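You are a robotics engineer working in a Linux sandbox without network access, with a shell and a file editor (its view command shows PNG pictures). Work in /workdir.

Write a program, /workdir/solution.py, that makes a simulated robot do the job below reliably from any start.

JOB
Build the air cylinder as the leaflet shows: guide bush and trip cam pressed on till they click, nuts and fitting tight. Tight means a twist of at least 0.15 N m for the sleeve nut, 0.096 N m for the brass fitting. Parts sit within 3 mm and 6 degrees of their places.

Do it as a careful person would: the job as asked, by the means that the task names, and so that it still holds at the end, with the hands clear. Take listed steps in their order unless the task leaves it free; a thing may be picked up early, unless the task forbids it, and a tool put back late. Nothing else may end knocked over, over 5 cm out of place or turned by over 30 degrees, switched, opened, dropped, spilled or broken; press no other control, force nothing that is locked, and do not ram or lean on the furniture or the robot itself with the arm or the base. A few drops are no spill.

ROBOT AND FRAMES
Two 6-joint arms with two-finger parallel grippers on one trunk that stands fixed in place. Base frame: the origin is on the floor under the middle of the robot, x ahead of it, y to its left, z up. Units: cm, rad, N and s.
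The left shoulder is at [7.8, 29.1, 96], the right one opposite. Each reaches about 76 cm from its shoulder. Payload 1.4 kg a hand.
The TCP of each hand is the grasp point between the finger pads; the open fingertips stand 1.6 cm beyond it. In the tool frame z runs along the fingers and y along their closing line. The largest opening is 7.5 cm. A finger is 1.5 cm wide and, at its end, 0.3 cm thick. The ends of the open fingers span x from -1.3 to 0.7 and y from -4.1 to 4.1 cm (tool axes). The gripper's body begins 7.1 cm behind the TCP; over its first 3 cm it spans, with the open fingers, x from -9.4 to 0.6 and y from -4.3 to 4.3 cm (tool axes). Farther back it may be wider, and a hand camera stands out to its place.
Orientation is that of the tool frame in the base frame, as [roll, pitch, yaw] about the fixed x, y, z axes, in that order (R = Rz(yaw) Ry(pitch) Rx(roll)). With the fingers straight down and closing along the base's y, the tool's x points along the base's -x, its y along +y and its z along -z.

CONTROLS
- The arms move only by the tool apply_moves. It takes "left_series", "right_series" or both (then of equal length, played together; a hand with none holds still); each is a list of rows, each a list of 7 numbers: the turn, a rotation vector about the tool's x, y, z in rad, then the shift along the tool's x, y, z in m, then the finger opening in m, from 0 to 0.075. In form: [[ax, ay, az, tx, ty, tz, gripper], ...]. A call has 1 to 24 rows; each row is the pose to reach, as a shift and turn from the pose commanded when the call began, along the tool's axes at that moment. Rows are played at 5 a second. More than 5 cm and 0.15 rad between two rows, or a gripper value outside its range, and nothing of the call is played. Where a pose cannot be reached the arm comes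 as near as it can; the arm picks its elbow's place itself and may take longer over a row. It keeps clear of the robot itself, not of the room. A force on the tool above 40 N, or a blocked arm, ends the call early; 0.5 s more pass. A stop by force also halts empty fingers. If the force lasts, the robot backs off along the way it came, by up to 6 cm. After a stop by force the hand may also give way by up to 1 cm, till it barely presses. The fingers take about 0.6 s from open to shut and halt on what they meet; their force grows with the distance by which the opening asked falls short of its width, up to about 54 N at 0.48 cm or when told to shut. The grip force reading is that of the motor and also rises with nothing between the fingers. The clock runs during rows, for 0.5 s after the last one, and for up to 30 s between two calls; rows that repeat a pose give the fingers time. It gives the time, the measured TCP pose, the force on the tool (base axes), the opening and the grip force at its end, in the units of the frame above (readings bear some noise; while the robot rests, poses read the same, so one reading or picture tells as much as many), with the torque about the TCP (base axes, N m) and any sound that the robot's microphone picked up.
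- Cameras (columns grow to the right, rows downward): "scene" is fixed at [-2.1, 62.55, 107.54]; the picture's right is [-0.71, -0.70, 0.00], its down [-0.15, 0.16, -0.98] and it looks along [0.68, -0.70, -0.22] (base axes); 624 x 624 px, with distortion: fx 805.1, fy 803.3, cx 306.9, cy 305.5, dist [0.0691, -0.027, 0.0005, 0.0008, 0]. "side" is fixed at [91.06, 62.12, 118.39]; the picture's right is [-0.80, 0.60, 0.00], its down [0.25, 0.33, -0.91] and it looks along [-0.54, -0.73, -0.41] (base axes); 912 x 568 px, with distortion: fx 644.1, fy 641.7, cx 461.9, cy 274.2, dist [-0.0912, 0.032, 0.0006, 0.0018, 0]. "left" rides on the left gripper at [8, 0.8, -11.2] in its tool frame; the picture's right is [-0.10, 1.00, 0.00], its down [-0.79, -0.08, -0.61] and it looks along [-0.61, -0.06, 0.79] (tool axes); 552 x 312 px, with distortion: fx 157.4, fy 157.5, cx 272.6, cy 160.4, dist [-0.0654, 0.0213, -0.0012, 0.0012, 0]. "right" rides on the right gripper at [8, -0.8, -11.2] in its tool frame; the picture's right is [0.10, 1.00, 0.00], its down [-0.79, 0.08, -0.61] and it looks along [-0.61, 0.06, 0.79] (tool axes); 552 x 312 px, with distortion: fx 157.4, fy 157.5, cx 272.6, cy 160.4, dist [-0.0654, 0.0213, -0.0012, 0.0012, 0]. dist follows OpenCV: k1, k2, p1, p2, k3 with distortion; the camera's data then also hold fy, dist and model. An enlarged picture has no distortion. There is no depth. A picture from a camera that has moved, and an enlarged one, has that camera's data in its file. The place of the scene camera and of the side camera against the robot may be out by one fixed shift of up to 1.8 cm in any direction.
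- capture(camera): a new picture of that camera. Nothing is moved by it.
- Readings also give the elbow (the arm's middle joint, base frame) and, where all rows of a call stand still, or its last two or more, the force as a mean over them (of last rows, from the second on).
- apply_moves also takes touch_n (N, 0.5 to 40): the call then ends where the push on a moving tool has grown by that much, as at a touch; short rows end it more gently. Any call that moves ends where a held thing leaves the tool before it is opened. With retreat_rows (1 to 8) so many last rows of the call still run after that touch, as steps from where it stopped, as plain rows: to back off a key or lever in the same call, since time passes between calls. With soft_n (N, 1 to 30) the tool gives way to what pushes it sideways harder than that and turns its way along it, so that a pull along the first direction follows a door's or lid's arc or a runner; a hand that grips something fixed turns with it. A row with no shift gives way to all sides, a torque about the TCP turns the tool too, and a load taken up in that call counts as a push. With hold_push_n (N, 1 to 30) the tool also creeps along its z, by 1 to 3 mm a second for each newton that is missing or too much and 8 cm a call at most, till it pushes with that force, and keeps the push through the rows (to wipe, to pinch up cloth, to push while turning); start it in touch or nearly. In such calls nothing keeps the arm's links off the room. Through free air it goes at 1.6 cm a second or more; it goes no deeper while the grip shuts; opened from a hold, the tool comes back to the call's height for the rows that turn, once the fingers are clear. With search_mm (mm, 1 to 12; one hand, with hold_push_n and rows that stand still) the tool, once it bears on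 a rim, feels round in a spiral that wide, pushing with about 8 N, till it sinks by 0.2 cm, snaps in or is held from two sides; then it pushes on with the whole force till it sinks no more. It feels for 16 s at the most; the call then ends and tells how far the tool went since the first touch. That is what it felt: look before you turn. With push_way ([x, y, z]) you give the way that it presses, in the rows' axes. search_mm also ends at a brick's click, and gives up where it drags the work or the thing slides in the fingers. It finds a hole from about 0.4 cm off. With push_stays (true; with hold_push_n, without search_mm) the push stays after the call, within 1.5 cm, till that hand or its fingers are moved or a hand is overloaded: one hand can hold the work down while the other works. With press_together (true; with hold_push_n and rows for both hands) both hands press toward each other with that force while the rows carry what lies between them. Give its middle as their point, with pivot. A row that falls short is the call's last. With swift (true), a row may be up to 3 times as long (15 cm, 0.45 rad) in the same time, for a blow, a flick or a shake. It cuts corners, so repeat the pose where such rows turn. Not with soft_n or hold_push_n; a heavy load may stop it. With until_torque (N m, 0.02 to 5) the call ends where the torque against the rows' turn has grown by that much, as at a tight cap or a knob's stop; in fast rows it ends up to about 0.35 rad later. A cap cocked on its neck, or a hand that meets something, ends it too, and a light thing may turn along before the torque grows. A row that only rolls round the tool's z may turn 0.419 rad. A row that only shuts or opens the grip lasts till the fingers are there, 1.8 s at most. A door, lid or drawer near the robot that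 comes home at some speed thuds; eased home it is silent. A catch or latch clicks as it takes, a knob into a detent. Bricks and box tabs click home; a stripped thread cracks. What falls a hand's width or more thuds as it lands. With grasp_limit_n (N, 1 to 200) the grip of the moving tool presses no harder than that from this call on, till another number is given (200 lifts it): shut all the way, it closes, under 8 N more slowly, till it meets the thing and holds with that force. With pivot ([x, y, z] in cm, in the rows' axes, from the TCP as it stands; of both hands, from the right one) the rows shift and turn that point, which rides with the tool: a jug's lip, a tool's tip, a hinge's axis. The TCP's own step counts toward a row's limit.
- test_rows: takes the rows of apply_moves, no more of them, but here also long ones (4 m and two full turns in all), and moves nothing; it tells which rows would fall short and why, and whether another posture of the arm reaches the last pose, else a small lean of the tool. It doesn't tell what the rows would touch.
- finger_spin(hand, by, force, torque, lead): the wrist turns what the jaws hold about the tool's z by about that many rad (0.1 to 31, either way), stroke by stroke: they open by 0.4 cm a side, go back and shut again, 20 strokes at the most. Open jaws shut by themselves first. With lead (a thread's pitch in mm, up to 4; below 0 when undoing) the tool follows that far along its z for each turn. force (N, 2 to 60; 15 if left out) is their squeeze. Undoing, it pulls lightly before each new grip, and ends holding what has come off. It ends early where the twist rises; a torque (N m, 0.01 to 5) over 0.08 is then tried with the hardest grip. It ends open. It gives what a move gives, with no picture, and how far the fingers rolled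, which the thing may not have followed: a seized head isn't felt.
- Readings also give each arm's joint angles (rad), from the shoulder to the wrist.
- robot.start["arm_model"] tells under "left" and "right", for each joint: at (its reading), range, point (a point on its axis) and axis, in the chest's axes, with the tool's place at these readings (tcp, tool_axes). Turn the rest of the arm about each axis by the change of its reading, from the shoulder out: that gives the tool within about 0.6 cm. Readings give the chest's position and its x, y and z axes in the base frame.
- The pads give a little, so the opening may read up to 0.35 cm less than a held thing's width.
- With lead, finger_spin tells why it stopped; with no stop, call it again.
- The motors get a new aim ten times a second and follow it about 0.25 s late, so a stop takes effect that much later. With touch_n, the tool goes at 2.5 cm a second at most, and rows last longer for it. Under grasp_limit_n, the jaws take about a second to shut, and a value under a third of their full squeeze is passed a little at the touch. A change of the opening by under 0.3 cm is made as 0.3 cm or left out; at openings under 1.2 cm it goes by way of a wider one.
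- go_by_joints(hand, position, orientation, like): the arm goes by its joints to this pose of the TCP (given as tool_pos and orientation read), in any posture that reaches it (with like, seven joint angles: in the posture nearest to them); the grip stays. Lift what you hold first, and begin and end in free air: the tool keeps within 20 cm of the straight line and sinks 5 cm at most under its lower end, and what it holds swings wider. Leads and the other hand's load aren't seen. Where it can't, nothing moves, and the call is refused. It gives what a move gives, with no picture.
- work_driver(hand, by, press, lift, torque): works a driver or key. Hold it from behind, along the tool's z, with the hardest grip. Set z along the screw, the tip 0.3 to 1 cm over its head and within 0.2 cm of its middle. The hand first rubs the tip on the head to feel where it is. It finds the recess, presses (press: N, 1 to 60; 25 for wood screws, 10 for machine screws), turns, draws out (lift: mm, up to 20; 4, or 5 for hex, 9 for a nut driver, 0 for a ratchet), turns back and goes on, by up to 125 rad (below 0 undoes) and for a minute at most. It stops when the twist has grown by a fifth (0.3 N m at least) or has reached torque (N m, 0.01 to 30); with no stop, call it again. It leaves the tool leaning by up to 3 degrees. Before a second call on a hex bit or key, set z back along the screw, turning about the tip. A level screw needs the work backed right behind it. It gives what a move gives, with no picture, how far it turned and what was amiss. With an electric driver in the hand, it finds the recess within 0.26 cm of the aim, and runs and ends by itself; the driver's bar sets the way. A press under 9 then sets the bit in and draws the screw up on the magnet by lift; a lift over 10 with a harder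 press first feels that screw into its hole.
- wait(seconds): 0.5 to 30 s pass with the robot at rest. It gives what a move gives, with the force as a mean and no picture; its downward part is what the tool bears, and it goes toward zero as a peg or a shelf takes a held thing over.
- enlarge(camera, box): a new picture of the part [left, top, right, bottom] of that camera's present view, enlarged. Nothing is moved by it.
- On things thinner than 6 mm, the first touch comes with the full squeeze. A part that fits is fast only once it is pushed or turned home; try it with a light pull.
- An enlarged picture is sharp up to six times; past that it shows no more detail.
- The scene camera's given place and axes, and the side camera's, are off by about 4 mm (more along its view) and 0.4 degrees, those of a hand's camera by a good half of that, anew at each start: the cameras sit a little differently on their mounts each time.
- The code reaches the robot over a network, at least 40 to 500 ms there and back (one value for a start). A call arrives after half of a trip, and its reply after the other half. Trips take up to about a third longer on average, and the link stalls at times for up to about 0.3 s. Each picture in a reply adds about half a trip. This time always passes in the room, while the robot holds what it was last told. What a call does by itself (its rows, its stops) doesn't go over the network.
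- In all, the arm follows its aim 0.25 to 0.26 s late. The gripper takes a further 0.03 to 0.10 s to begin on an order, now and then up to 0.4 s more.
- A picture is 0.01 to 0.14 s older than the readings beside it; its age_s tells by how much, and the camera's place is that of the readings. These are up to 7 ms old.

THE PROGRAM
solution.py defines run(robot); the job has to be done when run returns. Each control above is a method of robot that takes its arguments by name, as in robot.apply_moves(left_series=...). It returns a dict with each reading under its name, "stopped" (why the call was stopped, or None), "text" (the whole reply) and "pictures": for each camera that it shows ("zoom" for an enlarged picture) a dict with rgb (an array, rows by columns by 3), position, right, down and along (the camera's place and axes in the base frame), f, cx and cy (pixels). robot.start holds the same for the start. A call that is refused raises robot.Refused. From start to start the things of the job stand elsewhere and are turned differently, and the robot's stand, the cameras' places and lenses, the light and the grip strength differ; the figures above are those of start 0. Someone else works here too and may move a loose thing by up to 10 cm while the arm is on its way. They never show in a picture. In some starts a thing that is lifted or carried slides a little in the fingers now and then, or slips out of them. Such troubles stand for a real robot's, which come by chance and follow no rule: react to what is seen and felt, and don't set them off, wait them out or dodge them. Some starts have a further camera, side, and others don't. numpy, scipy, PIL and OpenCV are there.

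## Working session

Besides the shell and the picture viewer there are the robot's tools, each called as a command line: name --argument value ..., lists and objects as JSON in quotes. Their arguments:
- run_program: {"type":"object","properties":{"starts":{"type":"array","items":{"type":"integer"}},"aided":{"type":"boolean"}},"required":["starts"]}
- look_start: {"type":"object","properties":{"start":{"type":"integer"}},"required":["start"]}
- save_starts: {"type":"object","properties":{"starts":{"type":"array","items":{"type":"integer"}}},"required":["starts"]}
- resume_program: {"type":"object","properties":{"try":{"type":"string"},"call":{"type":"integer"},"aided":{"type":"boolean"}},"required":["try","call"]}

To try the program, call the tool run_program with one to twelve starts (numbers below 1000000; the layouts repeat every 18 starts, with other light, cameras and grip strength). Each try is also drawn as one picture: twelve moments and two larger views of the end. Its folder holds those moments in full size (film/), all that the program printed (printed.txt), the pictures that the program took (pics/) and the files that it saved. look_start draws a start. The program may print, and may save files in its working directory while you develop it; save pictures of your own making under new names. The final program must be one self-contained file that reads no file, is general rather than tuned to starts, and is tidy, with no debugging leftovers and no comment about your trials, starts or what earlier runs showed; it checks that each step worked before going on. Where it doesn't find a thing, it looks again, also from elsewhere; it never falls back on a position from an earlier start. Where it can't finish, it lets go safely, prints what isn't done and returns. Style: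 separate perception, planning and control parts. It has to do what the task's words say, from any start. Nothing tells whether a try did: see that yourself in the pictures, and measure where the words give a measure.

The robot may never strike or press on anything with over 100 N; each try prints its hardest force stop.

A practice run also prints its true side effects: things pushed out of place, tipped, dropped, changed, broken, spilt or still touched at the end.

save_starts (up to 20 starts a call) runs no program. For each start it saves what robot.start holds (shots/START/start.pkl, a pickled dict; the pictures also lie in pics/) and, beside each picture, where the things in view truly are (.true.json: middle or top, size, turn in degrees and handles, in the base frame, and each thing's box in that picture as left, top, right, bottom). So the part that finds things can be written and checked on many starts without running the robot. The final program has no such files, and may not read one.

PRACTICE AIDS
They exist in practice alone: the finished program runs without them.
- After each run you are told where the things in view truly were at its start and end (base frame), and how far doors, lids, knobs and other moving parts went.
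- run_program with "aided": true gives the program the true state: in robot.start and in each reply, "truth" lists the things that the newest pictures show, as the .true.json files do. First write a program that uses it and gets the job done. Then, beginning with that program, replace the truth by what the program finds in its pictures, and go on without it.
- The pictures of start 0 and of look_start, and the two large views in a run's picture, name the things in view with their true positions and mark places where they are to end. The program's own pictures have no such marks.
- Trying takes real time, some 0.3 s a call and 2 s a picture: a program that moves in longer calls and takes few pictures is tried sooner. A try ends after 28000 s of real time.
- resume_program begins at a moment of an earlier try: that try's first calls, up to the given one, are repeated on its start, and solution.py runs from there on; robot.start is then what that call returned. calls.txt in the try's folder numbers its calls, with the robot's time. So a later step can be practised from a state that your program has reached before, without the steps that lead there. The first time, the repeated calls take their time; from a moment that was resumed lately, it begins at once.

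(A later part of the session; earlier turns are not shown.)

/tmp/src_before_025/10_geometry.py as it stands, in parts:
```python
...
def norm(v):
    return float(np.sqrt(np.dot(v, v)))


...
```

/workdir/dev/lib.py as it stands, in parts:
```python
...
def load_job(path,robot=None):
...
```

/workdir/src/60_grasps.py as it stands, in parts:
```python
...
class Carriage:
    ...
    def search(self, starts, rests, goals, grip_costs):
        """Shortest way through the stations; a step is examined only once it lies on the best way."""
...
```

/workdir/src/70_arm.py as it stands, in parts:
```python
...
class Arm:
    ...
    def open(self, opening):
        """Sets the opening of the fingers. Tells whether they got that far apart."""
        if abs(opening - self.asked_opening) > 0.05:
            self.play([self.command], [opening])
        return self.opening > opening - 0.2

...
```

```bash
cd /workdir && cat src/50_kinematics.py; cat /tmp/rep.py; python3 /tmp/rep.py 025_start56 762 784 | cut -c1-250; grep -n "travel\|settle\| hand " runs/025_start56/log.txt | awk '$0 ~ /#(75[5-9]|76[0-9]|77[0-9]) /' | sed 's/  */ /g' | cut -c1-200
```

```text
# =============================================================================================
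# Planning: the arms' kinematics
# =============================================================================================

class Chain:
    """Nominal kinematics of one arm in the base frame.

    Its six angles are azimuth, shoulder, elbow, wrist pitch, wrist yaw and roll; the last two are
    zero when the tool lies in the arm's plane with its x toward the robot.
    """

    def __init__(self, model, chest):
        foot, shoulder, _, elbow, wrist, on_yaw, on_roll = np.array(model["point"], float)
        at, axes = np.array(model["at"], float), np.array(model["axis"], float)
        radial = unit((shoulder - foot) * [1, 1, 0])
        self.base = chest + [foot[0], foot[1], shoulder[2]]
        self.offset = (shoulder - foot) @ radial
        self.upper, self.fore = norm(elbow - shoulder), norm(wrist - elbow)
        self.crank = at[1] + at[3] - np.arctan2((wrist - elbow) @ radial, (wrist - elbow)[2])
        hub = on_roll + axes[6] * ((on_yaw - on_roll) @ axes[6])
        self.neck = norm(hub - wrist)
        self.tcp = np.array(model["tool_axes"], float) @ (np.array(model["tcp"], float) - hub)
        limits = np.array(model["range"], float)[[0, 1, 3, 4, 5, 6]]
        limits[0] = sorted(limits[0] * np.sign(axes[0][2]))
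        limits[4] -= limits[4].mean()
        limits[2, 0] = self.crank + 0.3
        self.low, self.high = limits.T

    def links(self, angles):
        """A point on each joint's axis, these axes, and the tool's pose."""
        radial, lateral = heading(angles[0]), heading(angles[0] + np.pi / 2)
        leans = np.cumsum(angles[1:4]) - [0, self.crank, 0]
        ways = np.outer(np.sin(leans), radial) + np.outer(np.cos(leans), Z_AXIS)
        shoulder = self.base + self.offset * radial
        elbow, wrist, hub = shoulder + np.cumsum(ways * [[self.upper], [self.fore], [self.neck]], 0)
        inward = cross(lateral, ways[2])
        axes = np.array([inward, lateral, ways[2]]).T @ rotation(X_AXIS * angles[4]) @ rotation(Z_AXIS * angles[5])
        return (np.array([self.base, shoulder, elbow, wrist, hub, hub]),
                np.array([Z_AXIS, lateral, lateral, lateral, inward, axes[:, 2]]), frame(hub + axes @ self.tcp, axes))

    def pose(self, angles):
        return self.links(angles)[2]

    def outreach(self, angles):
        """How far the wrist's hub is ahead of the first joint's axis, behind which the arm would swing round."""
        return self.offset + np.sin(np.cumsum(angles[1:4]) - [0, self.crank, 0]) @ [self.upper, self.fore, self.neck]

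    def angles(self, poses):
        """The angles for one or many tool poses, whatever the limits; beyond reach the elbow's is negative."""
        x, y, z = poses[..., :3, 0], poses[..., :3, 1], poses[..., :3, 2]
        hub = poses[..., :3, 3] - poses[..., :3, :3] @ self.tcp - self.base
        azimuth = np.arctan2(hub[..., 1], hub[..., 0])
        cos, sin = np.cos(azimuth), np.sin(azimuth)
        pitch = np.arctan2(z[..., 0] * cos + z[..., 1] * sin, z[..., 2]) % (2 * np.pi)
        yaw = np.arcsin(np.clip(z[..., 0] * sin - z[..., 1] * cos, -1, 1))
        inward = np.stack([np.cos(pitch) * cos, np.cos(pitch) * sin, -np.sin(pitch)], -1)
        roll = np.arctan2(-(y * inward).sum(-1), (x * inward).sum(-1))
        out = np.hypot(hub[..., 0], hub[..., 1]) - self.offset - self.neck * np.sin(pitch)
        up = hub[..., 2] - self.neck * np.cos(pitch)
        cosine = (out * out + up * up - self.upper ** 2 - self.fore ** 2) / (2 * self.upper * self.fore)
        bend = np.arccos(np.clip(cosine, -1, 1))
        shoulder = np.arctan2(out, up) - np.arctan2(self.fore * np.sin(bend), self.upper + self.fore * np.cos(bend))
        elbow = bend + self.crank
        return np.stack([azimuth, shoulder, np.where(cosine < 1, elbow, -cosine), pitch - shoulder - elbow, yaw, roll], -1)

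    def leeway(self, angles):
        """How far the angles are from their limits."""
        return np.minimum(angles - self.low, self.high - angles).min(-1)


class Kinematics:
    """Where an arm's tool truly is in the kit frame, learnt from what the hand's camera sees.

    Each joint has four errors: an offset, a sag under the hand's weight, a play that this weight takes
    up, and a fault of scale. Then come a shift and turn of the arm's base and of the tool, and a shortfall
    that grows as the elbow straightens, the more so the larger the wrist's offset is. What the last sighting
    leaves unexplained is kept as a local correction that fades with the distance from that posture.
    """

    SPREADS = np.r_[0.02, 0.02, 0.02, 0.07, 0.05, 0.04, 0, 2e-4, 2e-4, 1e-3, 1e-3, 1e-3, 0, 0, 0, 0.005, 0.005, 0.005,
                    [0.01] * 6, 2.5, 2.5, 1.5, 0.006, 0.012, 0.012, 0.1, 0.1, 0.1, 0.003, 0.003, 0.003, 0.015]
    SLACK = np.diag(np.r_[[0.05] * 3, [0.002] * 3] ** 2)
    HAND_CENTRE, USUAL_ANGLES, FADE = (-3.5, 0, -12), (0, 0.5, 1.3, 1.0, 0, 0), 0.6

    def __init__(self, chain, kit_origin):
        self.chain, self.kit_origin = chain, kit_origin
        self.errors, self.covariance = np.zeros_like(self.SPREADS), np.diag(self.SPREADS ** 2)
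        self.sightings = []
        self.local_angles, self.local_error = np.zeros(6), np.zeros(6)
        self._apply_errors()

    def _apply_errors(self):
        base = self.chain.base
        self.base = moved(frame(base - self.kit_origin), self.errors[24:30]) @ frame(-base)
        self.tool = moved(np.eye(4), self.errors[30:36])
        self.shortfall = 9 * self.errors[3] ** 2 + self.errors[36]
        self.least_elbow = self.chain.crank + (max(self.shortfall, 0) / 6.45) ** 0.25 + 0.11

    def _factors(self, angles):
        """What the joints' errors are multiplied by in a posture."""
        points, axes, pose = self.chain.links(angles)
        arms = transform(pose, self.HAND_CENTRE) - points
        levers = axes[:, 1] * arms[:, 0] - axes[:, 0] * arms[:, 1]
        return np.concatenate([np.ones(6), levers, np.tanh(levers), angles - self.USUAL_ANGLES])

    def _bias(self, angles):
        return (self.errors[:24] * self._factors(angles)).reshape(4, 6).sum(0)

    def _stretch(self, angles):
        """What the shortfall is multiplied by in a posture, as a motion of the tool."""
        bend = max(angles[2] - self.chain.crank, 0.28)
        lean = angles[1] + bend / 2
        return -np.r_[np.sin(lean) * heading(angles[0]) + np.cos(lean) * Z_AXIS, 0, 0, 0] / bend ** 2

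    def _local(self, angles):
        return self.local_error * np.exp(-np.sum((angles - self.local_angles) ** 2) / self.FADE ** 2)

    def links(self, angles):
        """As Chain.links, for read angles, in the kit frame."""
        points, axes, pose = self.chain.links(angles + self._bias(angles))
        pose = shifted(self.base @ pose @ self.tool, self.shortfall * self._stretch(angles)[:3])
        return transform(self.base, points), axes @ self.base[:3, :3].T, pose

    def pose(self, angles):
        return moved(self.links(angles)[2], self._local(angles))

    def rough_angles(self, poses):
        return self.chain.angles(inverse(self.base) @ poses @ inverse(self.tool)) - self.errors[:6]

    def angles(self, pose):
        """The angles to be read when the tool is truly at a pose."""
        angles = self.rough_angles(pose)
        for _ in range(3):
            aim = moved(pose, -self._local(angles) - self.shortfall * self._stretch(angles))
            angles = self.rough_angles(aim) + self.errors[:6] - self._bias(angles)
        return angles

    def leeway(self, angles):
        return np.min([self.chain.leeway(angles), self.chain.leeway(angles + self.errors[:6]) + 0.02,
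                       angles[..., 2] - self.least_elbow], 0)

    def _jacobian(self, angles):
        points, axes, pose = self.links(angles)
        joints = np.c_[np.cross(axes, pose[:3, 3] - points), axes].T
        base = np.eye(6)
        base[:3, 3:] = -cross_matrix(pose[:3, 3] - points[0])
        return pose, np.c_[np.tile(joints, 4) * self._factors(angles), base, np.kron(np.eye(2), pose[:3, :3]),
                           self._stretch(angles)]

    def uncertainty(self, angles):
        jacobian = self._jacobian(angles)[1]
        return jacobian @ self.covariance @ jacobian.T + self.SLACK

    def learn(self, angles, pose, covariance):
        """Takes in that the tool was seen at a pose while the joints read these angles."""
        others = [seen for seen in self.sightings if np.abs(seen[0] - angles).max() > 0.08]
        self.sightings = others[-50:] + [(angles, pose, np.linalg.inv(covariance + self.SLACK))]
        for _ in range(3 if len(self.sightings) < 4 else 1):
            information, pull = np.eye(len(self.errors)), -self.errors / np.maximum(self.SPREADS, 1e-9)
            for seen_angles, seen_pose, weight in self.sightings:
                expected, jacobian = self._jacobian(seen_angles)
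                jacobian, miss = jacobian * self.SPREADS, difference(seen_pose, expected)
                weight = weight / max(1.0, np.sqrt(miss @ weight @ miss / 50)) if len(self.sightings) > 5 else weight
                information += jacobian.T @ weight @ jacobian
                pull += jacobian.T @ weight @ miss
            self.errors = self.errors + self.SPREADS * np.linalg.solve(information, pull)
            self.covariance = np.linalg.inv(information) * np.outer(self.SPREADS, self.SPREADS)
            self._apply_errors()
        self.local_angles, self.local_error = angles, difference(pose, self.links(angles)[2])


def tool_axes(azimuth, tilt):
    """Tool orientation with a level closing line, whose fingers lean by tilt from straight down toward azimuth."""
    return rotation(Z_AXIS * azimuth) @ rotation(Y_AXIS * (np.pi - tilt))
import pickle,sys,numpy as np
f=open(f'/workdir/runs/{sys.argv[1]}/replies.pkl','rb'); a,b=int(sys.argv[2]),int(sys.argv[3])
while True:
    try: n,c,args,r,cmd=pickle.load(f)
    except Exception: break
    if a<=n<=b and c=='apply_moves':
        h='left' if 'left_series' in args else 'right'
        print(n,h[0],len(args[h+'_series']),r[h+'_tool_pos'],r[h+'_orientation'],r[h+'_grip_width'],r[h+'_wrist_force'],np.round(r[h+'_joint angles'],2),(r['stopped'] or '')[:60],{k:str(v)[:260] for k,v in r.items() if 'reach' in k})
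762 l 1 [56.42, 4.9, 94.1] [-3.128, 0.766, 2.607] 3.55 [0.8, -0.4, -0.2] [ 0.44  0.64  0.    1.27  0.46  1.49 -0.06]  {}
763 l 9 [56.14, 5.0, 89.86] [-3.128, 0.766, 2.607] 3.55 [0.0, 0.4, 1.3] [ 0.44  0.66  0.    1.41  0.3   1.5  -0.06]  {}
764 l 5 [56.57, 4.84, 90.33] [-3.127, 0.768, 2.608] 3.55 [0.6, -1.0, 0.4] [ 0.44  0.68  0.    1.37  0.33  1.5  -0.06]  {}
765 l 1 [56.57, 4.84, 90.36] [-3.128, 0.768, 2.602] 3.05 [0.4, 0.2, 0.0] [ 0.44  0.68  0.    1.37  0.33  1.49 -0.07]  {}
766 l 1 [56.61, 4.83, 90.26] [-3.132, 0.768, 2.599] 2.12 [0.2, 0.4, 3.6] [ 0.44  0.68  0.    1.37  0.33  1.49 -0.07]  {}
767 l 8 [56.65, 5.0, 90.5] [-3.011, 0.801, 1.915] 2.12 [0.0, -1.4, -2.5] [ 0.31  0.97  0.    0.8   0.92  0.87 -0.8 ]  {}
768 l 1 [56.9, 4.88, 91.03] [-3.018, 0.817, 1.904] 3.12 [0.9, -0.6, 1.0] [ 0.31  0.98  0.    0.78  0.93  0.86 -0.81]  {}
769 l 14 [56.56, 4.79, 90.47] [3.081, 0.769, 2.944] 3.12 [-1.6, 1.0, 0.0] [0.53 0.71 0.   1.31 0.4  1.86 0.25]  {}
770 l 4 [56.28, 4.73, 90.14] [3.079, 0.763, 2.941] 3.12 [0.8, -0.2, 0.7] [0.53 0.7  0.   1.32 0.4  1.86 0.25]  {}
771 l 4 [56.47, 4.69, 90.49] [3.079, 0.765, 2.942] 3.12 [-0.2, -0.8, 0.7] [0.53 0.71 0.   1.3  0.41 1.86 0.25]  {}
772 l 4 [56.39, 4.71, 90.31] [3.079, 0.765, 2.942] 3.12 [0.6, -0.6, -0.3] [0.53 0.71 0.   1.31 0.4  1.86 0.25]  {}
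773 l 1 [56.4, 4.8, 90.29] [3.077, 0.764, 2.944] 2.11 [-1.0, -0.1, 0.7] [0.53 0.71 0.   1.31 0.4  1.86 0.25]  {}
774 l 11 [56.53, 5.16, 90.35] [-3.005, 0.793, 1.922] 2.11 [5.1, -2.2, -0.2] [ 0.31  0.98  0.    0.8   0.93  0.88 -0.81]  {}
775 l 12 [56.15, 4.77, 89.89] [3.072, 0.749, 2.908] 2.06 [2.3, -1.7, -0.3] [0.53 0.71 0.   1.32 0.4  1.84 0.22]  {}
776 l 11 [57.0, 5.14, 90.52] [-3.037, 0.801, 1.895] 2.06 [2.6, -0.1, -2.8] [ 0.31  0.98  0.    0.8   0.92  0.88 -0.81]  {}
777 l 12 [55.75, 5.2, 89.55] [3.032, 0.721, 2.831] 2.86 [2.9, 3.8, -3.9] [0.52 0.7  0.   1.33 0.42 1.82 0.16]  {}
778 l 3 [55.75, 5.2, 89.55] [3.032, 0.721, 2.831] 2.86 [3.6, 4.5, -3.6] [0.52 0.7  0.   1.33 0.42 1.82 0.16]  {}
779 l 11 [55.41, 5.9, 89.5] [-3.035, 0.705, 2.356] 1.31 [-6.4, 3.4, 3.9] [ 0.37  0.73  0.    1.27  0.52  1.21 -0.34] stopped in row 8 (left hand): the torque grew by the amount  {}
780 l 9 [56.82, 4.8, 90.35] [3.06, 0.806, 2.906] 2.04 [-1.1, 1.3, 1.5] [0.53 0.69 0.   1.36 0.32 1.86 0.21]  {}
781 l 11 [56.26, 4.96, 89.95] [-2.998, 0.787, 1.903] 2.04 [6.2, -1.9, -3.2] [ 0.31  1.    0.    0.77  0.96  0.87 -0.83]  {}
782 l 12 [56.12, 5.05, 89.52] [3.032, 0.758, 2.831] 2.86 [-0.4, 6.8, -3.3] [0.52 0.7  0.   1.36 0.36 1.82 0.16]  {}
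783 l 3 [56.12, 5.05, 89.52] [3.031, 0.756, 2.829] 2.86 [-0.3, 6.7, -3.0] [0.52 0.7  0.   1.36 0.36 1.82 0.16]  {}
784 l 11 [56.03, 5.64, 89.47] [-3.102, 0.742, 2.302] 2.05 [-0.6, 0.0, 2.5] [ 0.38  0.72  0.    1.31  0.44  1.23 -0.35] stopped in row 8 (left hand): the torque grew by the amount  {}
516:2256 1111 #755 travel right 2 q [-0.698 -0.499 1.898 1.198 -0.001 -0.004] lag [ 0.104 -0.026 0.066 -0.003 -0.002 0.007]
517:2259 1116 #756 travel left 2 q [-0.444 0.639 1.276 0.462 0.076 0.065] lag [-0.136 -0.062 -0.112 -0. 0.006 0.001]
518:2262 1116 #759 hand left doubt 0.17 share 0.53 found 368 [-0.11 -0.065 0.077 -0. -0.001 0.001]
520:2270 1122 #763 settle left [ 0.392 -0.167 0.386]
521:2272 1124 #764 settle left [-0.002 0.048 -0.083]
524:2293 1133 #769 settle left [-0.114 -0.022 -0.098]
525:2294 1134 #770 settle left [0.159 0.046 0.243]
526:2295 1136 #771 settle left [-0.027 0.086 -0.107]
527:2297 1137 #772 settle left [0.052 0.065 0.072]
```

```bash
cd /workdir && export OMP_NUM_THREADS=1 OPENBLAS_NUM_THREADS=1 && (python3 dev/replay.py 025_start64:12,24 025_start56:11 > /tmp/replay25.log 2>&1 &) ; sed -n 1,60p dev/lib.py | cut -c1-200; sed -n '/^def dislike/,/^class/p' src/60_grasps.py; cat /tmp/offs.py
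```

```text
import sys, glob, pickle, json, time, os
from PIL import Image
for _f in sorted(glob.glob('/workdir/src/*.py')): exec(compile(open(_f).read(),_f,'exec'))
np.set_printoptions(precision=3,suppress=True,linewidth=200)
def dots(view,X,im=None,scale=1,col=(255,0,255),r=10):
    if im is None: im=cv2.resize(view.rgb,None,fx=scale,fy=scale,interpolation=cv2.INTER_CUBIC)
    for u in (view.project(X)+0.5)*scale-0.5:
        if abs(u).max()<5e3: cv2.circle(im,(int(round(u[0]*16)),int(round(u[1]*16))),r,col,-1,cv2.LINE_AA,4)
    return im
def show(view,bodies,scale=1,im=None,col=(255,0,255),px=5,occ=()):
    for b in bodies:
        X,_=visible_edges(view,*b,[o for o in list(bodies)+list(occ) if o is not b],np.clip(px/scale/view.scale_at(b[1][:3,3]),0.04,0.8)); im=dots(view,X,im,scale,col)
    return im
def sheet(ims,cols,path='/tmp/a.png',width=None):
    h=max(i.shape[0] for i in ims); w=max(i.shape[1] for i in ims); rows=-(-len(ims)//cols); W=np.zeros((rows*h,cols*w,3),np.uint8)
    for k,i in enumerate(ims): W[k//cols*h:k//cols*h+i.shape[0],k%cols*w:k%cols*w+i.shape[1]]=i
    if width: W=cv2.resize(W,None,fx=width/W.shape[1],fy=width/W.shape[1],interpolation=cv2.INTER_AREA)
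    Image.fromarray(W).save(path)
def label(im,t): cv2.putText(im,str(t),(5,18),0,0.6,(255,255,0),2); return im
def shot(s):
    st=pickle.load(open(f'/workdir/shots/{s}/start.pkl','rb')); T={}
    for c in st['pictures']:
        for t in json.load(open(f'/workdir/shots/{s}/pics/000_{c}.true.json'))['things']: T[(t['name'],tuple(t['centre']))]=t
    tr=list(T.values()); o=np.mean([t['centre'] for t in tr if 'washer' in t['name']],0)+[12.5,0,-1.1]
    return st,tr,o
KINDS={'buffer ring':RING,'cylinder barrel':BARREL,'rodded piston':PISTON,'return spring':SPRING,'front cap':CAP,'guide bush':BUSH,'nylon washer':WASHER,'sleeve nut':NUT,'trip cam':CAM,'brass fitting'
def rpose(r,h): return frame(r[h+'_tool_pos'],Rotation.from_euler('xyz',r[h+'_orientation']).as_matrix())
def crop(V,X,rad,out=200,bodies=()):
    u=V.project(X); s=max(8,rad*V.scale_at(X)); k=out/(2*s)
    im=cv2.warpAffine(V.rgb,np.array([[k,0,out/2-k*u[0]],[0,k,out/2-k*u[1]]]),(out,out),flags=cv2.INTER_CUBIC)
    for b in bodies:
        P,_=visible_edges(V,*b,[],rad/25)
        for q in (V.project(P)-u)*k+out/2:
            if abs(q).max()<2e3: cv2.circle(im,(int(q[0]*16),int(q[1]*16)),8,(255,0,255),-1,cv2.LINE_AA,4)
    return im
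def note(*a): print(*a)
def trace_fit(*a): pass
def dict_view(d):
    bl=[]
    for hs,p in d['blockers']:
        s=Shape()
        for h in hs: s.add_hull(h)
        bl.append((s,p))
    return View(d['camera'],d,d['pose'],bl)
def survey(s):
    d=pickle.load(open(glob.glob(f'/workdir/runs/0[01]?_start{s}/survey.pkl')[-1] if s not in(19,31) else f'/workdir/runs/009_start{s}/survey.pkl','rb'))
    return d,[dict_view(v) for v in d['views']]
def trace_way(c,w): c.log=w
def trace_found(f,found):
    f.log=[(round(float(m),2),p[:3,3].round(1).tolist(),p[:3,2].round(1).tolist()) for p,m in found]; return f.log
def run_pictures(run):
    """call number -> (name, lazy picture)"""
    d=f'/workdir/runs/{run}'; fs=sorted((f for f in glob.glob(d+'/pics/*.json') if not os.path.basename(f).startswith('000')),key=lambda f:int(os.path.basename(f).split('_')[0]))
    ns=[int(l.split()[0]) for l in open(d+'/calls.txt') if l.split()[-1] in('capture','enlarge')]
    assert abs(len(fs)-len(ns))<2,(len(fs),len(ns)); return dict(zip(ns,fs))
def load_picture(f):
    p=json.load(open(f)); p['rgb']=np.array(Image.open(f[:-5]+'.png').convert('RGB')); return p
def load_job(path,robot=None):
    names={'buffer ring': RING, 'cylinder barrel': BARREL, 'rodded piston': PISTON, 'return spring': SPRING, 'front cap': CAP,'guide bush': BUSH, 'nylon washer': WASHER, 'sleeve nut': NUT, 'trip cam':
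    shared=dict(enumerate([*names.values(), *[k.shape for k in names.values()], FIXTURE, SHIRTS, TRUNK, TRAY, LEAFLET, MAT, TABLE, PALM,*FINGERS.values(), *PLACES]))
def dislike(arm, tools):
    """The cost of tool poses that are much like those in which an arm has failed before."""
    costs = np.zeros(tools.shape[:-2])
    for pose in arm.shunned:
        near = np.linalg.norm(tools[..., :3, 3] - pose[:3, 3], axis=-1) < 3
        costs += near * 4 * np.maximum((tools[..., :3, :3] * pose[:3, :3]).sum((-1, -2)) - 2.6, 0)
    return costs


def is_free(arm, tool, opening, room, gap, leeway=0.06):
    """Whether an arm reaches a pose of the tool and keeps a gap to the room there."""
    angles = arm.kinematics.rough_angles(tool)
    return (arm.kinematics.leeway(angles) > leeway
            and room.clearance(arm.body.clouds(angles, opening, pose=tool), gap + 0.1, gap) > gap)


class Station:
import re,glob,numpy as np
for d in sorted(glob.glob('/workdir/runs/02[34]_*')):
    out=[];cur=None
    for l in open(d+'/log.txt'):
        if 'STROKE' in l:
            m=re.search(r'STROKE \[(\w) t(\d+).*\] (\S+) (\S+)',l); cur=[m[1]+m[2]+'/%.1f'%(float(m[3])-float(m[4])),[]]; out.append(cur)
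        elif ' turn ' in l and cur:
            m=re.search(r'off \[(.*?)\] F \[(.*?)\]',l); cur[1].append((np.linalg.norm(np.array(m[1].split(),float)),np.linalg.norm(eval(m[2]))))
    print(d[-11:],' '.join('%s:%.1f/%d'%(a,*np.max(b,0)) for a,b in out if b))
```

```bash
cd /workdir && export OMP_NUM_THREADS=1 OPENBLAS_NUM_THREADS=1 && sed -i 's/02\[34\]_/02[45]_/' /tmp/offs.py && python3 /tmp/offs.py; cat > /tmp/k56.py <<'E'
exec(open('/workdir/dev/lib.py').read())
import re
for d in sorted(glob.glob('/workdir/runs/025_*')):
    f=glob.glob(d+'/state_15_*.pkl')[0]
    job=load_job(f)
    job=job[0] if isinstance(job,tuple) else job
    for a in job.rig.arms:
        k=a.kinematics
        bends=np.array([s[0][2]-a.chain.crank for s in k.sightings])
        print(d[-2:],a.side,'crank %.2f'%a.chain.crank,'off',k.errors[:6],'e36 %.4f'%k.errors[36],'shortfall %.4f'%k.shortfall,'sd %.4f'%np.sqrt(k.covariance[36,36]),'n',len(bends),'minbend',np.sort(bends)[:3])
E
python3 /tmp/k56.py
```

```text
024_start36 l90/1.1:0.5/4 l50/0.9:0.4/6 l90/2.2:0.3/4 r80/2.2:0.3/6 r80/2.2:0.4/4 r50/0.8:0.3/6 l50/0.9:0.2/6 l90/2.1:0.3/4 r80/2.2:0.3/4 r50/0.8:0.3/4 l50/0.9:0.2/2 l90/2.1:0.2/3 r59/1.1:0.4/9
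024_start38 
024_start39 l40/2.8:0.2/5 l40/2.5:0.2/5 r20/3.7:0.2/6
024_start42 r40/1.3:0.2/6 l50/1.2:0.3/6 l80/2.4:0.2/9 r50/2.1:0.3/3 r40/2.2:0.3/4 r40/1.3:0.2/3 l50/1.2:0.2/6 l80/2.4:0.2/3 r40/2.2:0.3/3 r40/1.3:0.2/2 l50/1.2:0.3/4 l80/2.4:0.2/3
024_start45 r29/1.8:0.3/6 l50/1.8:2.0/12 r40/1.5:0.7/6 l80/2.5:2.4/15 l40/2.0:0.9/6 r20/2.6:0.2/7 r20/2.6:0.2/6 r29/1.8:0.6/6 r40/1.5:0.6/5 l40/2.0:0.5/4 r20/2.6:0.1/4 r29/1.8:0.5/4 r40/1.5:0.2/2 l40/2.0:0.3/3 r59/1.4:0.3/18
024_start47 r40/1.4:0.3/6 l50/1.1:1.2/7 l50/1.9:1.7/10 r50/2.1:0.3/6 r50/2.1:0.3/3 r40/1.4:0.3/4 l50/1.1:0.7/5 l50/1.9:1.5/6 r50/2.1:0.2/4 r40/1.4:0.3/4 l50/1.1:0.2/3 l50/1.9:0.3/4 r59/1.1:0.3/5
024_start48 l40/1.9:1.6/11 l40/1.3:1.0/6 l40/2.2:0.2/6 r40/2.2:0.2/6 r40/2.2:0.3/4 l40/1.9:1.0/6 l40/1.3:0.4/6 l40/2.3:1.2/8 r40/2.2:0.3/3 l40/1.9:0.5/4 l40/1.3:0.2/4 l40/2.3:0.1/4 r59/1.2:0.3/10
024_start49 r50/1.2:0.2/7 r40/1.2:0.4/6 r40/2.3:0.3/5 r50/2.0:0.5/9 r50/2.0:0.2/4 r50/1.2:0.4/4 r40/1.2:0.2/4 r40/2.3:0.3/6 r50/2.0:0.3/1 r50/1.2:0.5/5 r40/1.2:0.1/3 r40/2.3:0.5/3 r59/1.0:0.6/19
024_start50 
024_start51 
024_start62 r29/2.3:0.3/3
024_start70 r50/1.4:0.4/6 r40/1.6:0.3/5 l40/2.1:0.2/6 r40/2.2:0.2/5 r40/2.2:0.4/4 l40/1.6:0.3/4 r40/1.6:0.2/6 l40/2.1:0.1/5 r40/2.2:0.2/4 l40/1.6:0.2/3 r40/1.6:0.2/2 l40/2.1:0.2/3 r59/1.2:0.4/22
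025_start56 r50/1.1:0.4/5 l50/1.2:2.2/13 r90/1.3:0.1/6 l50/1.9:0.5/6 r70/2.1:0.2/5 r70/2.1:0.2/3 r50/1.1:0.3/6 r40/1.1:0.3/5 l50/1.9:0.3/3 r70/2.1:0.2/3 r50/1.2:0.4/5 r40/1.1:0.3/5 l50/1.9:0.3/2 r59/1.2:0.3/8
025_start57 r29/2.4:0.2/5 r10/4.0:0.2/5 r40/3.1:0.3/6 r29/3.2:0.2/4 r29/3.2:0.2/2 r29/2.4:0.2/4 r10/4.0:0.2/2 r20/3.8:0.2/2 r29/3.2:0.1/5 r29/2.4:0.2/4 r10/4.0:0.2/1 r20/3.8:0.1/2 r59/1.4:0.2/18
025_start60 r40/1.4:0.3/6 l50/1.2:0.3/6 l70/2.4:0.4/3 r50/2.1:0.2/7 r40/2.1:0.4/4 r40/1.4:0.3/5 l50/1.2:0.3/5 l50/2.0:0.2/3 r40/2.1:0.2/3 r40/1.4:0.5/2 l50/1.2:0.3/2 l50/2.0:0.3/3 r59/1.1:0.3/14
025_start64 r40/2.6:0.2/7 l29/1.7:0.3/6 r40/3.0:0.3/6 r40/2.9:0.2/5 r40/2.9:0.3/5 r40/2.6:0.2/5 l29/1.7:0.3/4 r40/3.1:0.2/7 r40/2.9:0.2/1 r40/2.6:0.2/5 l29/1.7:0.2/4 r40/3.1:0.2/5 r59/1.4:0.1/0
025_start68 r29/2.4:0.2/4 r10/1.7:0.2/5 r20/3.8:0.1/6 r29/3.5:0.3/4 r29/3.5:0.2/4 r29/2.4:0.2/5 r10/1.7:0.1/3 r20/3.8:0.1/2 r29/3.5:0.2/5 r29/2.4:0.2/3 r10/1.7:0.2/2 r20/3.8:0.2/3 r29/1.4:0.2/8
025_start69 l40/2.8:0.2/5 l29/2.0:0.2/7 l40/3.0:0.2/5 r40/2.4:0.2/5 r40/2.4:0.2/3 l40/2.8:0.2/7 l29/2.0:0.2/3 l40/3.0:0.2/5 r40/2.4:0.2/3 l40/2.8:0.2/4 l29/2.0:0.3/3 l40/3.0:0.2/4 r59/1.5:0.3/22
025_start71 r40/3.0:0.2/5 r20/1.7:0.2/5 r40/3.3:0.3/6 r40/3.3:0.2/6 r40/3.3:0.2/5 r40/3.0:0.2/2 r20/1.7:0.1/4 r40/3.3:0.2/3 r40/3.3:0.2/3 r40/3.0:0.1/5 r20/1.7:0.3/3 r40/3.3:0.2/2 r19/1.2:0.2/4
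025_start80 r40/2.8:0.2/7 r20/1.4:0.2/7 r40/2.9:0.3/5 r20/2.6:0.3/4 r20/2.6:0.2/2 r40/2.8:0.2/5 r20/1.4:0.2/6 r40/3.0:0.2/4 r20/2.6:0.3/3 r40/2.8:0.4/2 r20/1.4:0.2/3 r40/3.0:0.3/3 r19/1.0:0.2/4
56 left crank 0.24 off [ 0.003  0.017  0.001 -0.115 -0.002 -0.023] e36 0.0138 shortfall 0.1328 sd 0.0087 n 47 minbend [0.449 0.484 0.544]
56 right crank 0.24 off [-0.001  0.011 -0.002  0.019 -0.017 -0.072] e36 0.0074 shortfall 0.0108 sd 0.0097 n 28 minbend [0.424 0.54  0.585]
57 left crank 0.24 off [ 0.002  0.004  0.004 -0.028 -0.     0.036] e36 -0.0017 shortfall 0.0051 sd 0.0146 n 11 minbend [0.7   0.945 1.115]
57 right crank 0.24 off [-0.002  0.008  0.006 -0.007 -0.007  0.025] e36 -0.0116 shortfall -0.0112 sd 0.0120 n 51 minbend [0.62  0.651 0.677]
60 left crank 0.24 off [ 0.004  0.014 -0.     0.019  0.013  0.071] e36 -0.0048 shortfall -0.0016 sd 0.0111 n 31 minbend [0.519 0.578 0.582]
60 right crank 0.24 off [-0.003  0.    -0.014 -0.004  0.001  0.027] e36 -0.0031 shortfall -0.0030 sd 0.0067 n 24 minbend [0.344 0.373 0.438]
64 left crank 0.24 off [-0.006  0.007  0.004 -0.006 -0.023 -0.051] e36 -0.0043 shortfall -0.0039 sd 0.0056 n 26 minbend [0.284 0.35  0.409]
64 right crank 0.24 off [-0.001  0.013  0.007  0.067 -0.023  0.075] e36 -0.0142 shortfall 0.0265 sd 0.0121 n 50 minbend [0.58  0.711 0.8  ]
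68 left crank 0.24 off [ 0.003  0.001 -0.003  0.018  0.005  0.011] e36 -0.0008 shortfall 0.0023 sd 0.0142 n 8 minbend [0.586 0.78  0.783]
68 right crank 0.24 off [ 0.002 -0.002  0.003  0.063  0.008 -0.016] e36 0.0020 shortfall 0.0382 sd 0.0106 n 44 minbend [0.517 0.607 0.724]
69 left crank 0.24 off [-0.001  0.002  0.01  -0.007 -0.003  0.02 ] e36 -0.0002 shortfall 0.0002 sd 0.0046 n 44 minbend [0.247 0.38  0.427]
69 right crank 0.24 off [-0.002  0.013  0.003 -0.018 -0.016 -0.042] e36 0.0066 shortfall 0.0095 sd 0.0117 n 25 minbend [0.558 0.57  0.731]
71 left crank 0.24 off [ 0.001 -0.006 -0.003 -0.039 -0.008 -0.04 ] e36 -0.0000 shortfall 0.0135 sd 0.0150 n 3 minbend [0.942 1.074 1.077]
71 right crank 0.24 off [-0.019  0.012  0.001  0.043 -0.076 -0.003] e36 -0.0035 shortfall 0.0128 sd 0.0106 n 50 minbend [0.528 0.606 0.621]
80 left crank 0.24 off [ 0.002  0.006  0.001 -0.034 -0.001  0.087] e36 0.0007 shortfall 0.0109 sd 0.0145 n 13 minbend [0.701 0.766 0.824]
80 right crank 0.24 off [ 0.002  0.003  0.    -0.007  0.015 -0.004] e36 -0.0113 shortfall -0.0109 sd 0.0098 n 51 minbend [0.546 0.554 0.559]
```

```bash
cd /workdir && export OMP_NUM_THREADS=1 OPENBLAS_NUM_THREADS=1 && cat > /tmp/k56.py <<'E'
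exec(open('/workdir/dev/lib.py').read())
import re
for d in sorted(glob.glob('/workdir/runs/02[345]_*')):
    f=sorted(glob.glob(d+'/state_1[2-9]_*.pkl'))
    if not f: continue
    try: job=load_job(f[-1])
    except Exception as e: print(d,e); continue
    job=job[0] if isinstance(job,tuple) else job
    offs={'l':[], 'r':[]}; cur=None
    for l in open(d+'/log.txt'):
        if 'STROKE' in l: cur=re.search(r'STROKE \[(\w)',l)[1]
        elif ' turn ' in l and cur:
            m=re.search(r'off \[(.*?)\] F \[(.*?)\]',l)
            if m: offs[cur].append(np.array(m[1].split(),float))
    for a in job.rig.arms:
        k=a.kinematics; o=np.array(offs[a.side[0]]).reshape(-1,3)
        if len(o): print(d[-11:],a.side[0],'off',k.errors[:6],'n',len(o),'mean',o.mean(0).round(2),'max %.2f'%np.linalg.norm(o,axis=1).max())
E
python3 /tmp/k56.py; cat /tmp/replay25.log
```

```text
/023_start1 l off [ 0.005  0.004  0.005  0.008  0.021 -0.031] n 38 mean [ 0.05 -0.02  0.05] max 0.23
/023_start1 r off [-0.006 -0.    -0.008  0.005 -0.035  0.018] n 52 mean [ 0.01 -0.06  0.06] max 0.32
/023_start4 l off [-0.001  0.002  0.007  0.007  0.001 -0.047] n 40 mean [ 0.01 -0.   -0.05] max 0.23
/023_start4 r off [ 0.003  0.015 -0.003  0.054  0.023  0.017] n 80 mean [-0.14 -0.03 -0.33] max 1.10
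/023_start7 l off [ 0.004 -0.     0.009  0.007  0.024  0.009] n 28 mean [-0.01  0.01  0.07] max 0.23
/023_start7 r off [ 0.002  0.011  0.005 -0.029  0.013 -0.018] n 70 mean [-0.01  0.03  0.02] max 0.34
024_start36 l off [-0.008  0.005  0.003  0.002 -0.032 -0.027] n 98 mean [ 0.19 -0.03 -0.03] max 0.50
024_start36 r off [-0.001 -0.002  0.002 -0.019 -0.    -0.04 ] n 53 mean [ 0.09 -0.01  0.02] max 0.43
024_start39 l off [ 0.002  0.007  0.005 -0.029 -0.003  0.034] n 25 mean [-0.08 -0.08  0.03] max 0.23
024_start39 r off [ 0.     0.002  0.004 -0.004 -0.007  0.026] n 10 mean [-0.05 -0.1   0.02] max 0.16
024_start42 l off [ 0.003  0.008 -0.     0.017  0.014  0.072] n 55 mean [ 0.08 -0.04  0.05] max 0.30
024_start42 r off [-0.004 -0.004 -0.011 -0.006  0.     0.028] n 56 mean [ 0.08  0.01 -0.06] max 0.31
024_start45 l off [-0.007  0.007  0.001 -0.076 -0.04   0.004] n 29 mean [-0.13  0.19 -0.6 ] max 2.41
024_start45 r off [-0.003  0.024  0.005  0.07  -0.009 -0.005] n 90 mean [ 0.1  -0.    0.06] max 0.66
024_start47 l off [ 0.002  0.009  0.008 -0.065  0.005 -0.033] n 63 mean [-0.33  0.26 -0.64] max 1.71
024_start47 r off [-0.01   0.013  0.001  0.037 -0.057 -0.05 ] n 73 mean [0.06 0.01 0.03] max 0.32
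024_start48 l off [-0.014  0.012 -0.004  0.048 -0.046  0.049] n 81 mean [ 0.16 -0.14  0.32] max 1.63
024_start48 r off [ 0.002  0.01   0.004  0.027  0.015 -0.008] n 40 mean [-0.01  0.03  0.05] max 0.34
024_start49 r off [ 0.002  0.007 -0.002  0.041 -0.003  0.026] n 140 mean [ 0.11 -0.03  0.07] max 0.64
024_start62 r off [ 0.003 -0.    -0.    -0.005  0.015 -0.005] n 16 mean [ 0.14  0.   -0.02] max 0.26
024_start70 l off [-0.002  0.004  0.005 -0.035 -0.006 -0.03 ] n 29 mean [ 0.04  0.01 -0.01] max 0.25
024_start70 r off [ 0.003  0.008  0.006 -0.002  0.017 -0.034] n 92 mean [ 0.06 -0.02 -0.06] max 0.44
025_start56 l off [ 0.003  0.017  0.001 -0.115 -0.002 -0.023] n 52 mean [-0.25  0.28 -0.55] max 2.19
025_start56 r off [-0.001  0.011 -0.001  0.02  -0.016 -0.072] n 90 mean [0.06 0.06 0.06] max 0.41
025_start57 r off [-0.002  0.01   0.006 -0.007 -0.007  0.025] n 82 mean [-0.05 -0.02  0.04] max 0.28
025_start60 l off [ 0.004  0.015 -0.     0.019  0.013  0.071] n 56 mean [ 0.14 -0.03  0.04] max 0.42
025_start60 r off [-0.003  0.002 -0.016 -0.003  0.001  0.028] n 75 mean [ 0.01  0.05 -0.06] max 0.48
025_start64 l off [-0.006  0.007  0.003 -0.006 -0.023 -0.052] n 27 mean [0.01 0.   0.1 ] max 0.29
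025_start64 r off [-0.001  0.014  0.007  0.067 -0.023  0.075] n 55 mean [-0.02 -0.07  0.04] max 0.28
025_start68 r off [ 0.002 -0.003  0.002  0.063  0.008 -0.015] n 91 mean [ 0.04  0.07 -0.01] max 0.25
025_start69 l off [-0.001  0.003  0.01  -0.007 -0.003  0.02 ] n 59 mean [ 0.03 -0.07  0.  ] max 0.28
025_start69 r off [-0.002  0.012  0.003 -0.018 -0.016 -0.042] n 35 mean [-0.02 -0.01  0.08] max 0.30
025_start71 r off [-0.019  0.013  0.001  0.043 -0.076 -0.003] n 93 mean [-0.08 -0.   -0.04] max 0.29
025_start80 r off [ 0.002  0.003 -0.    -0.007  0.015 -0.004] n 107 mean [ 0.06 -0.02  0.  ] max 0.37
Setback: the brass fitting is not where it should be.
025_start64 24 19 10s survey
Setback: the sleeve nut is not where it should be.
025_start64 12 22 11s survey
Setback: the sleeve nut has moved in the fingers.
025_start56 11 36 61s done
```

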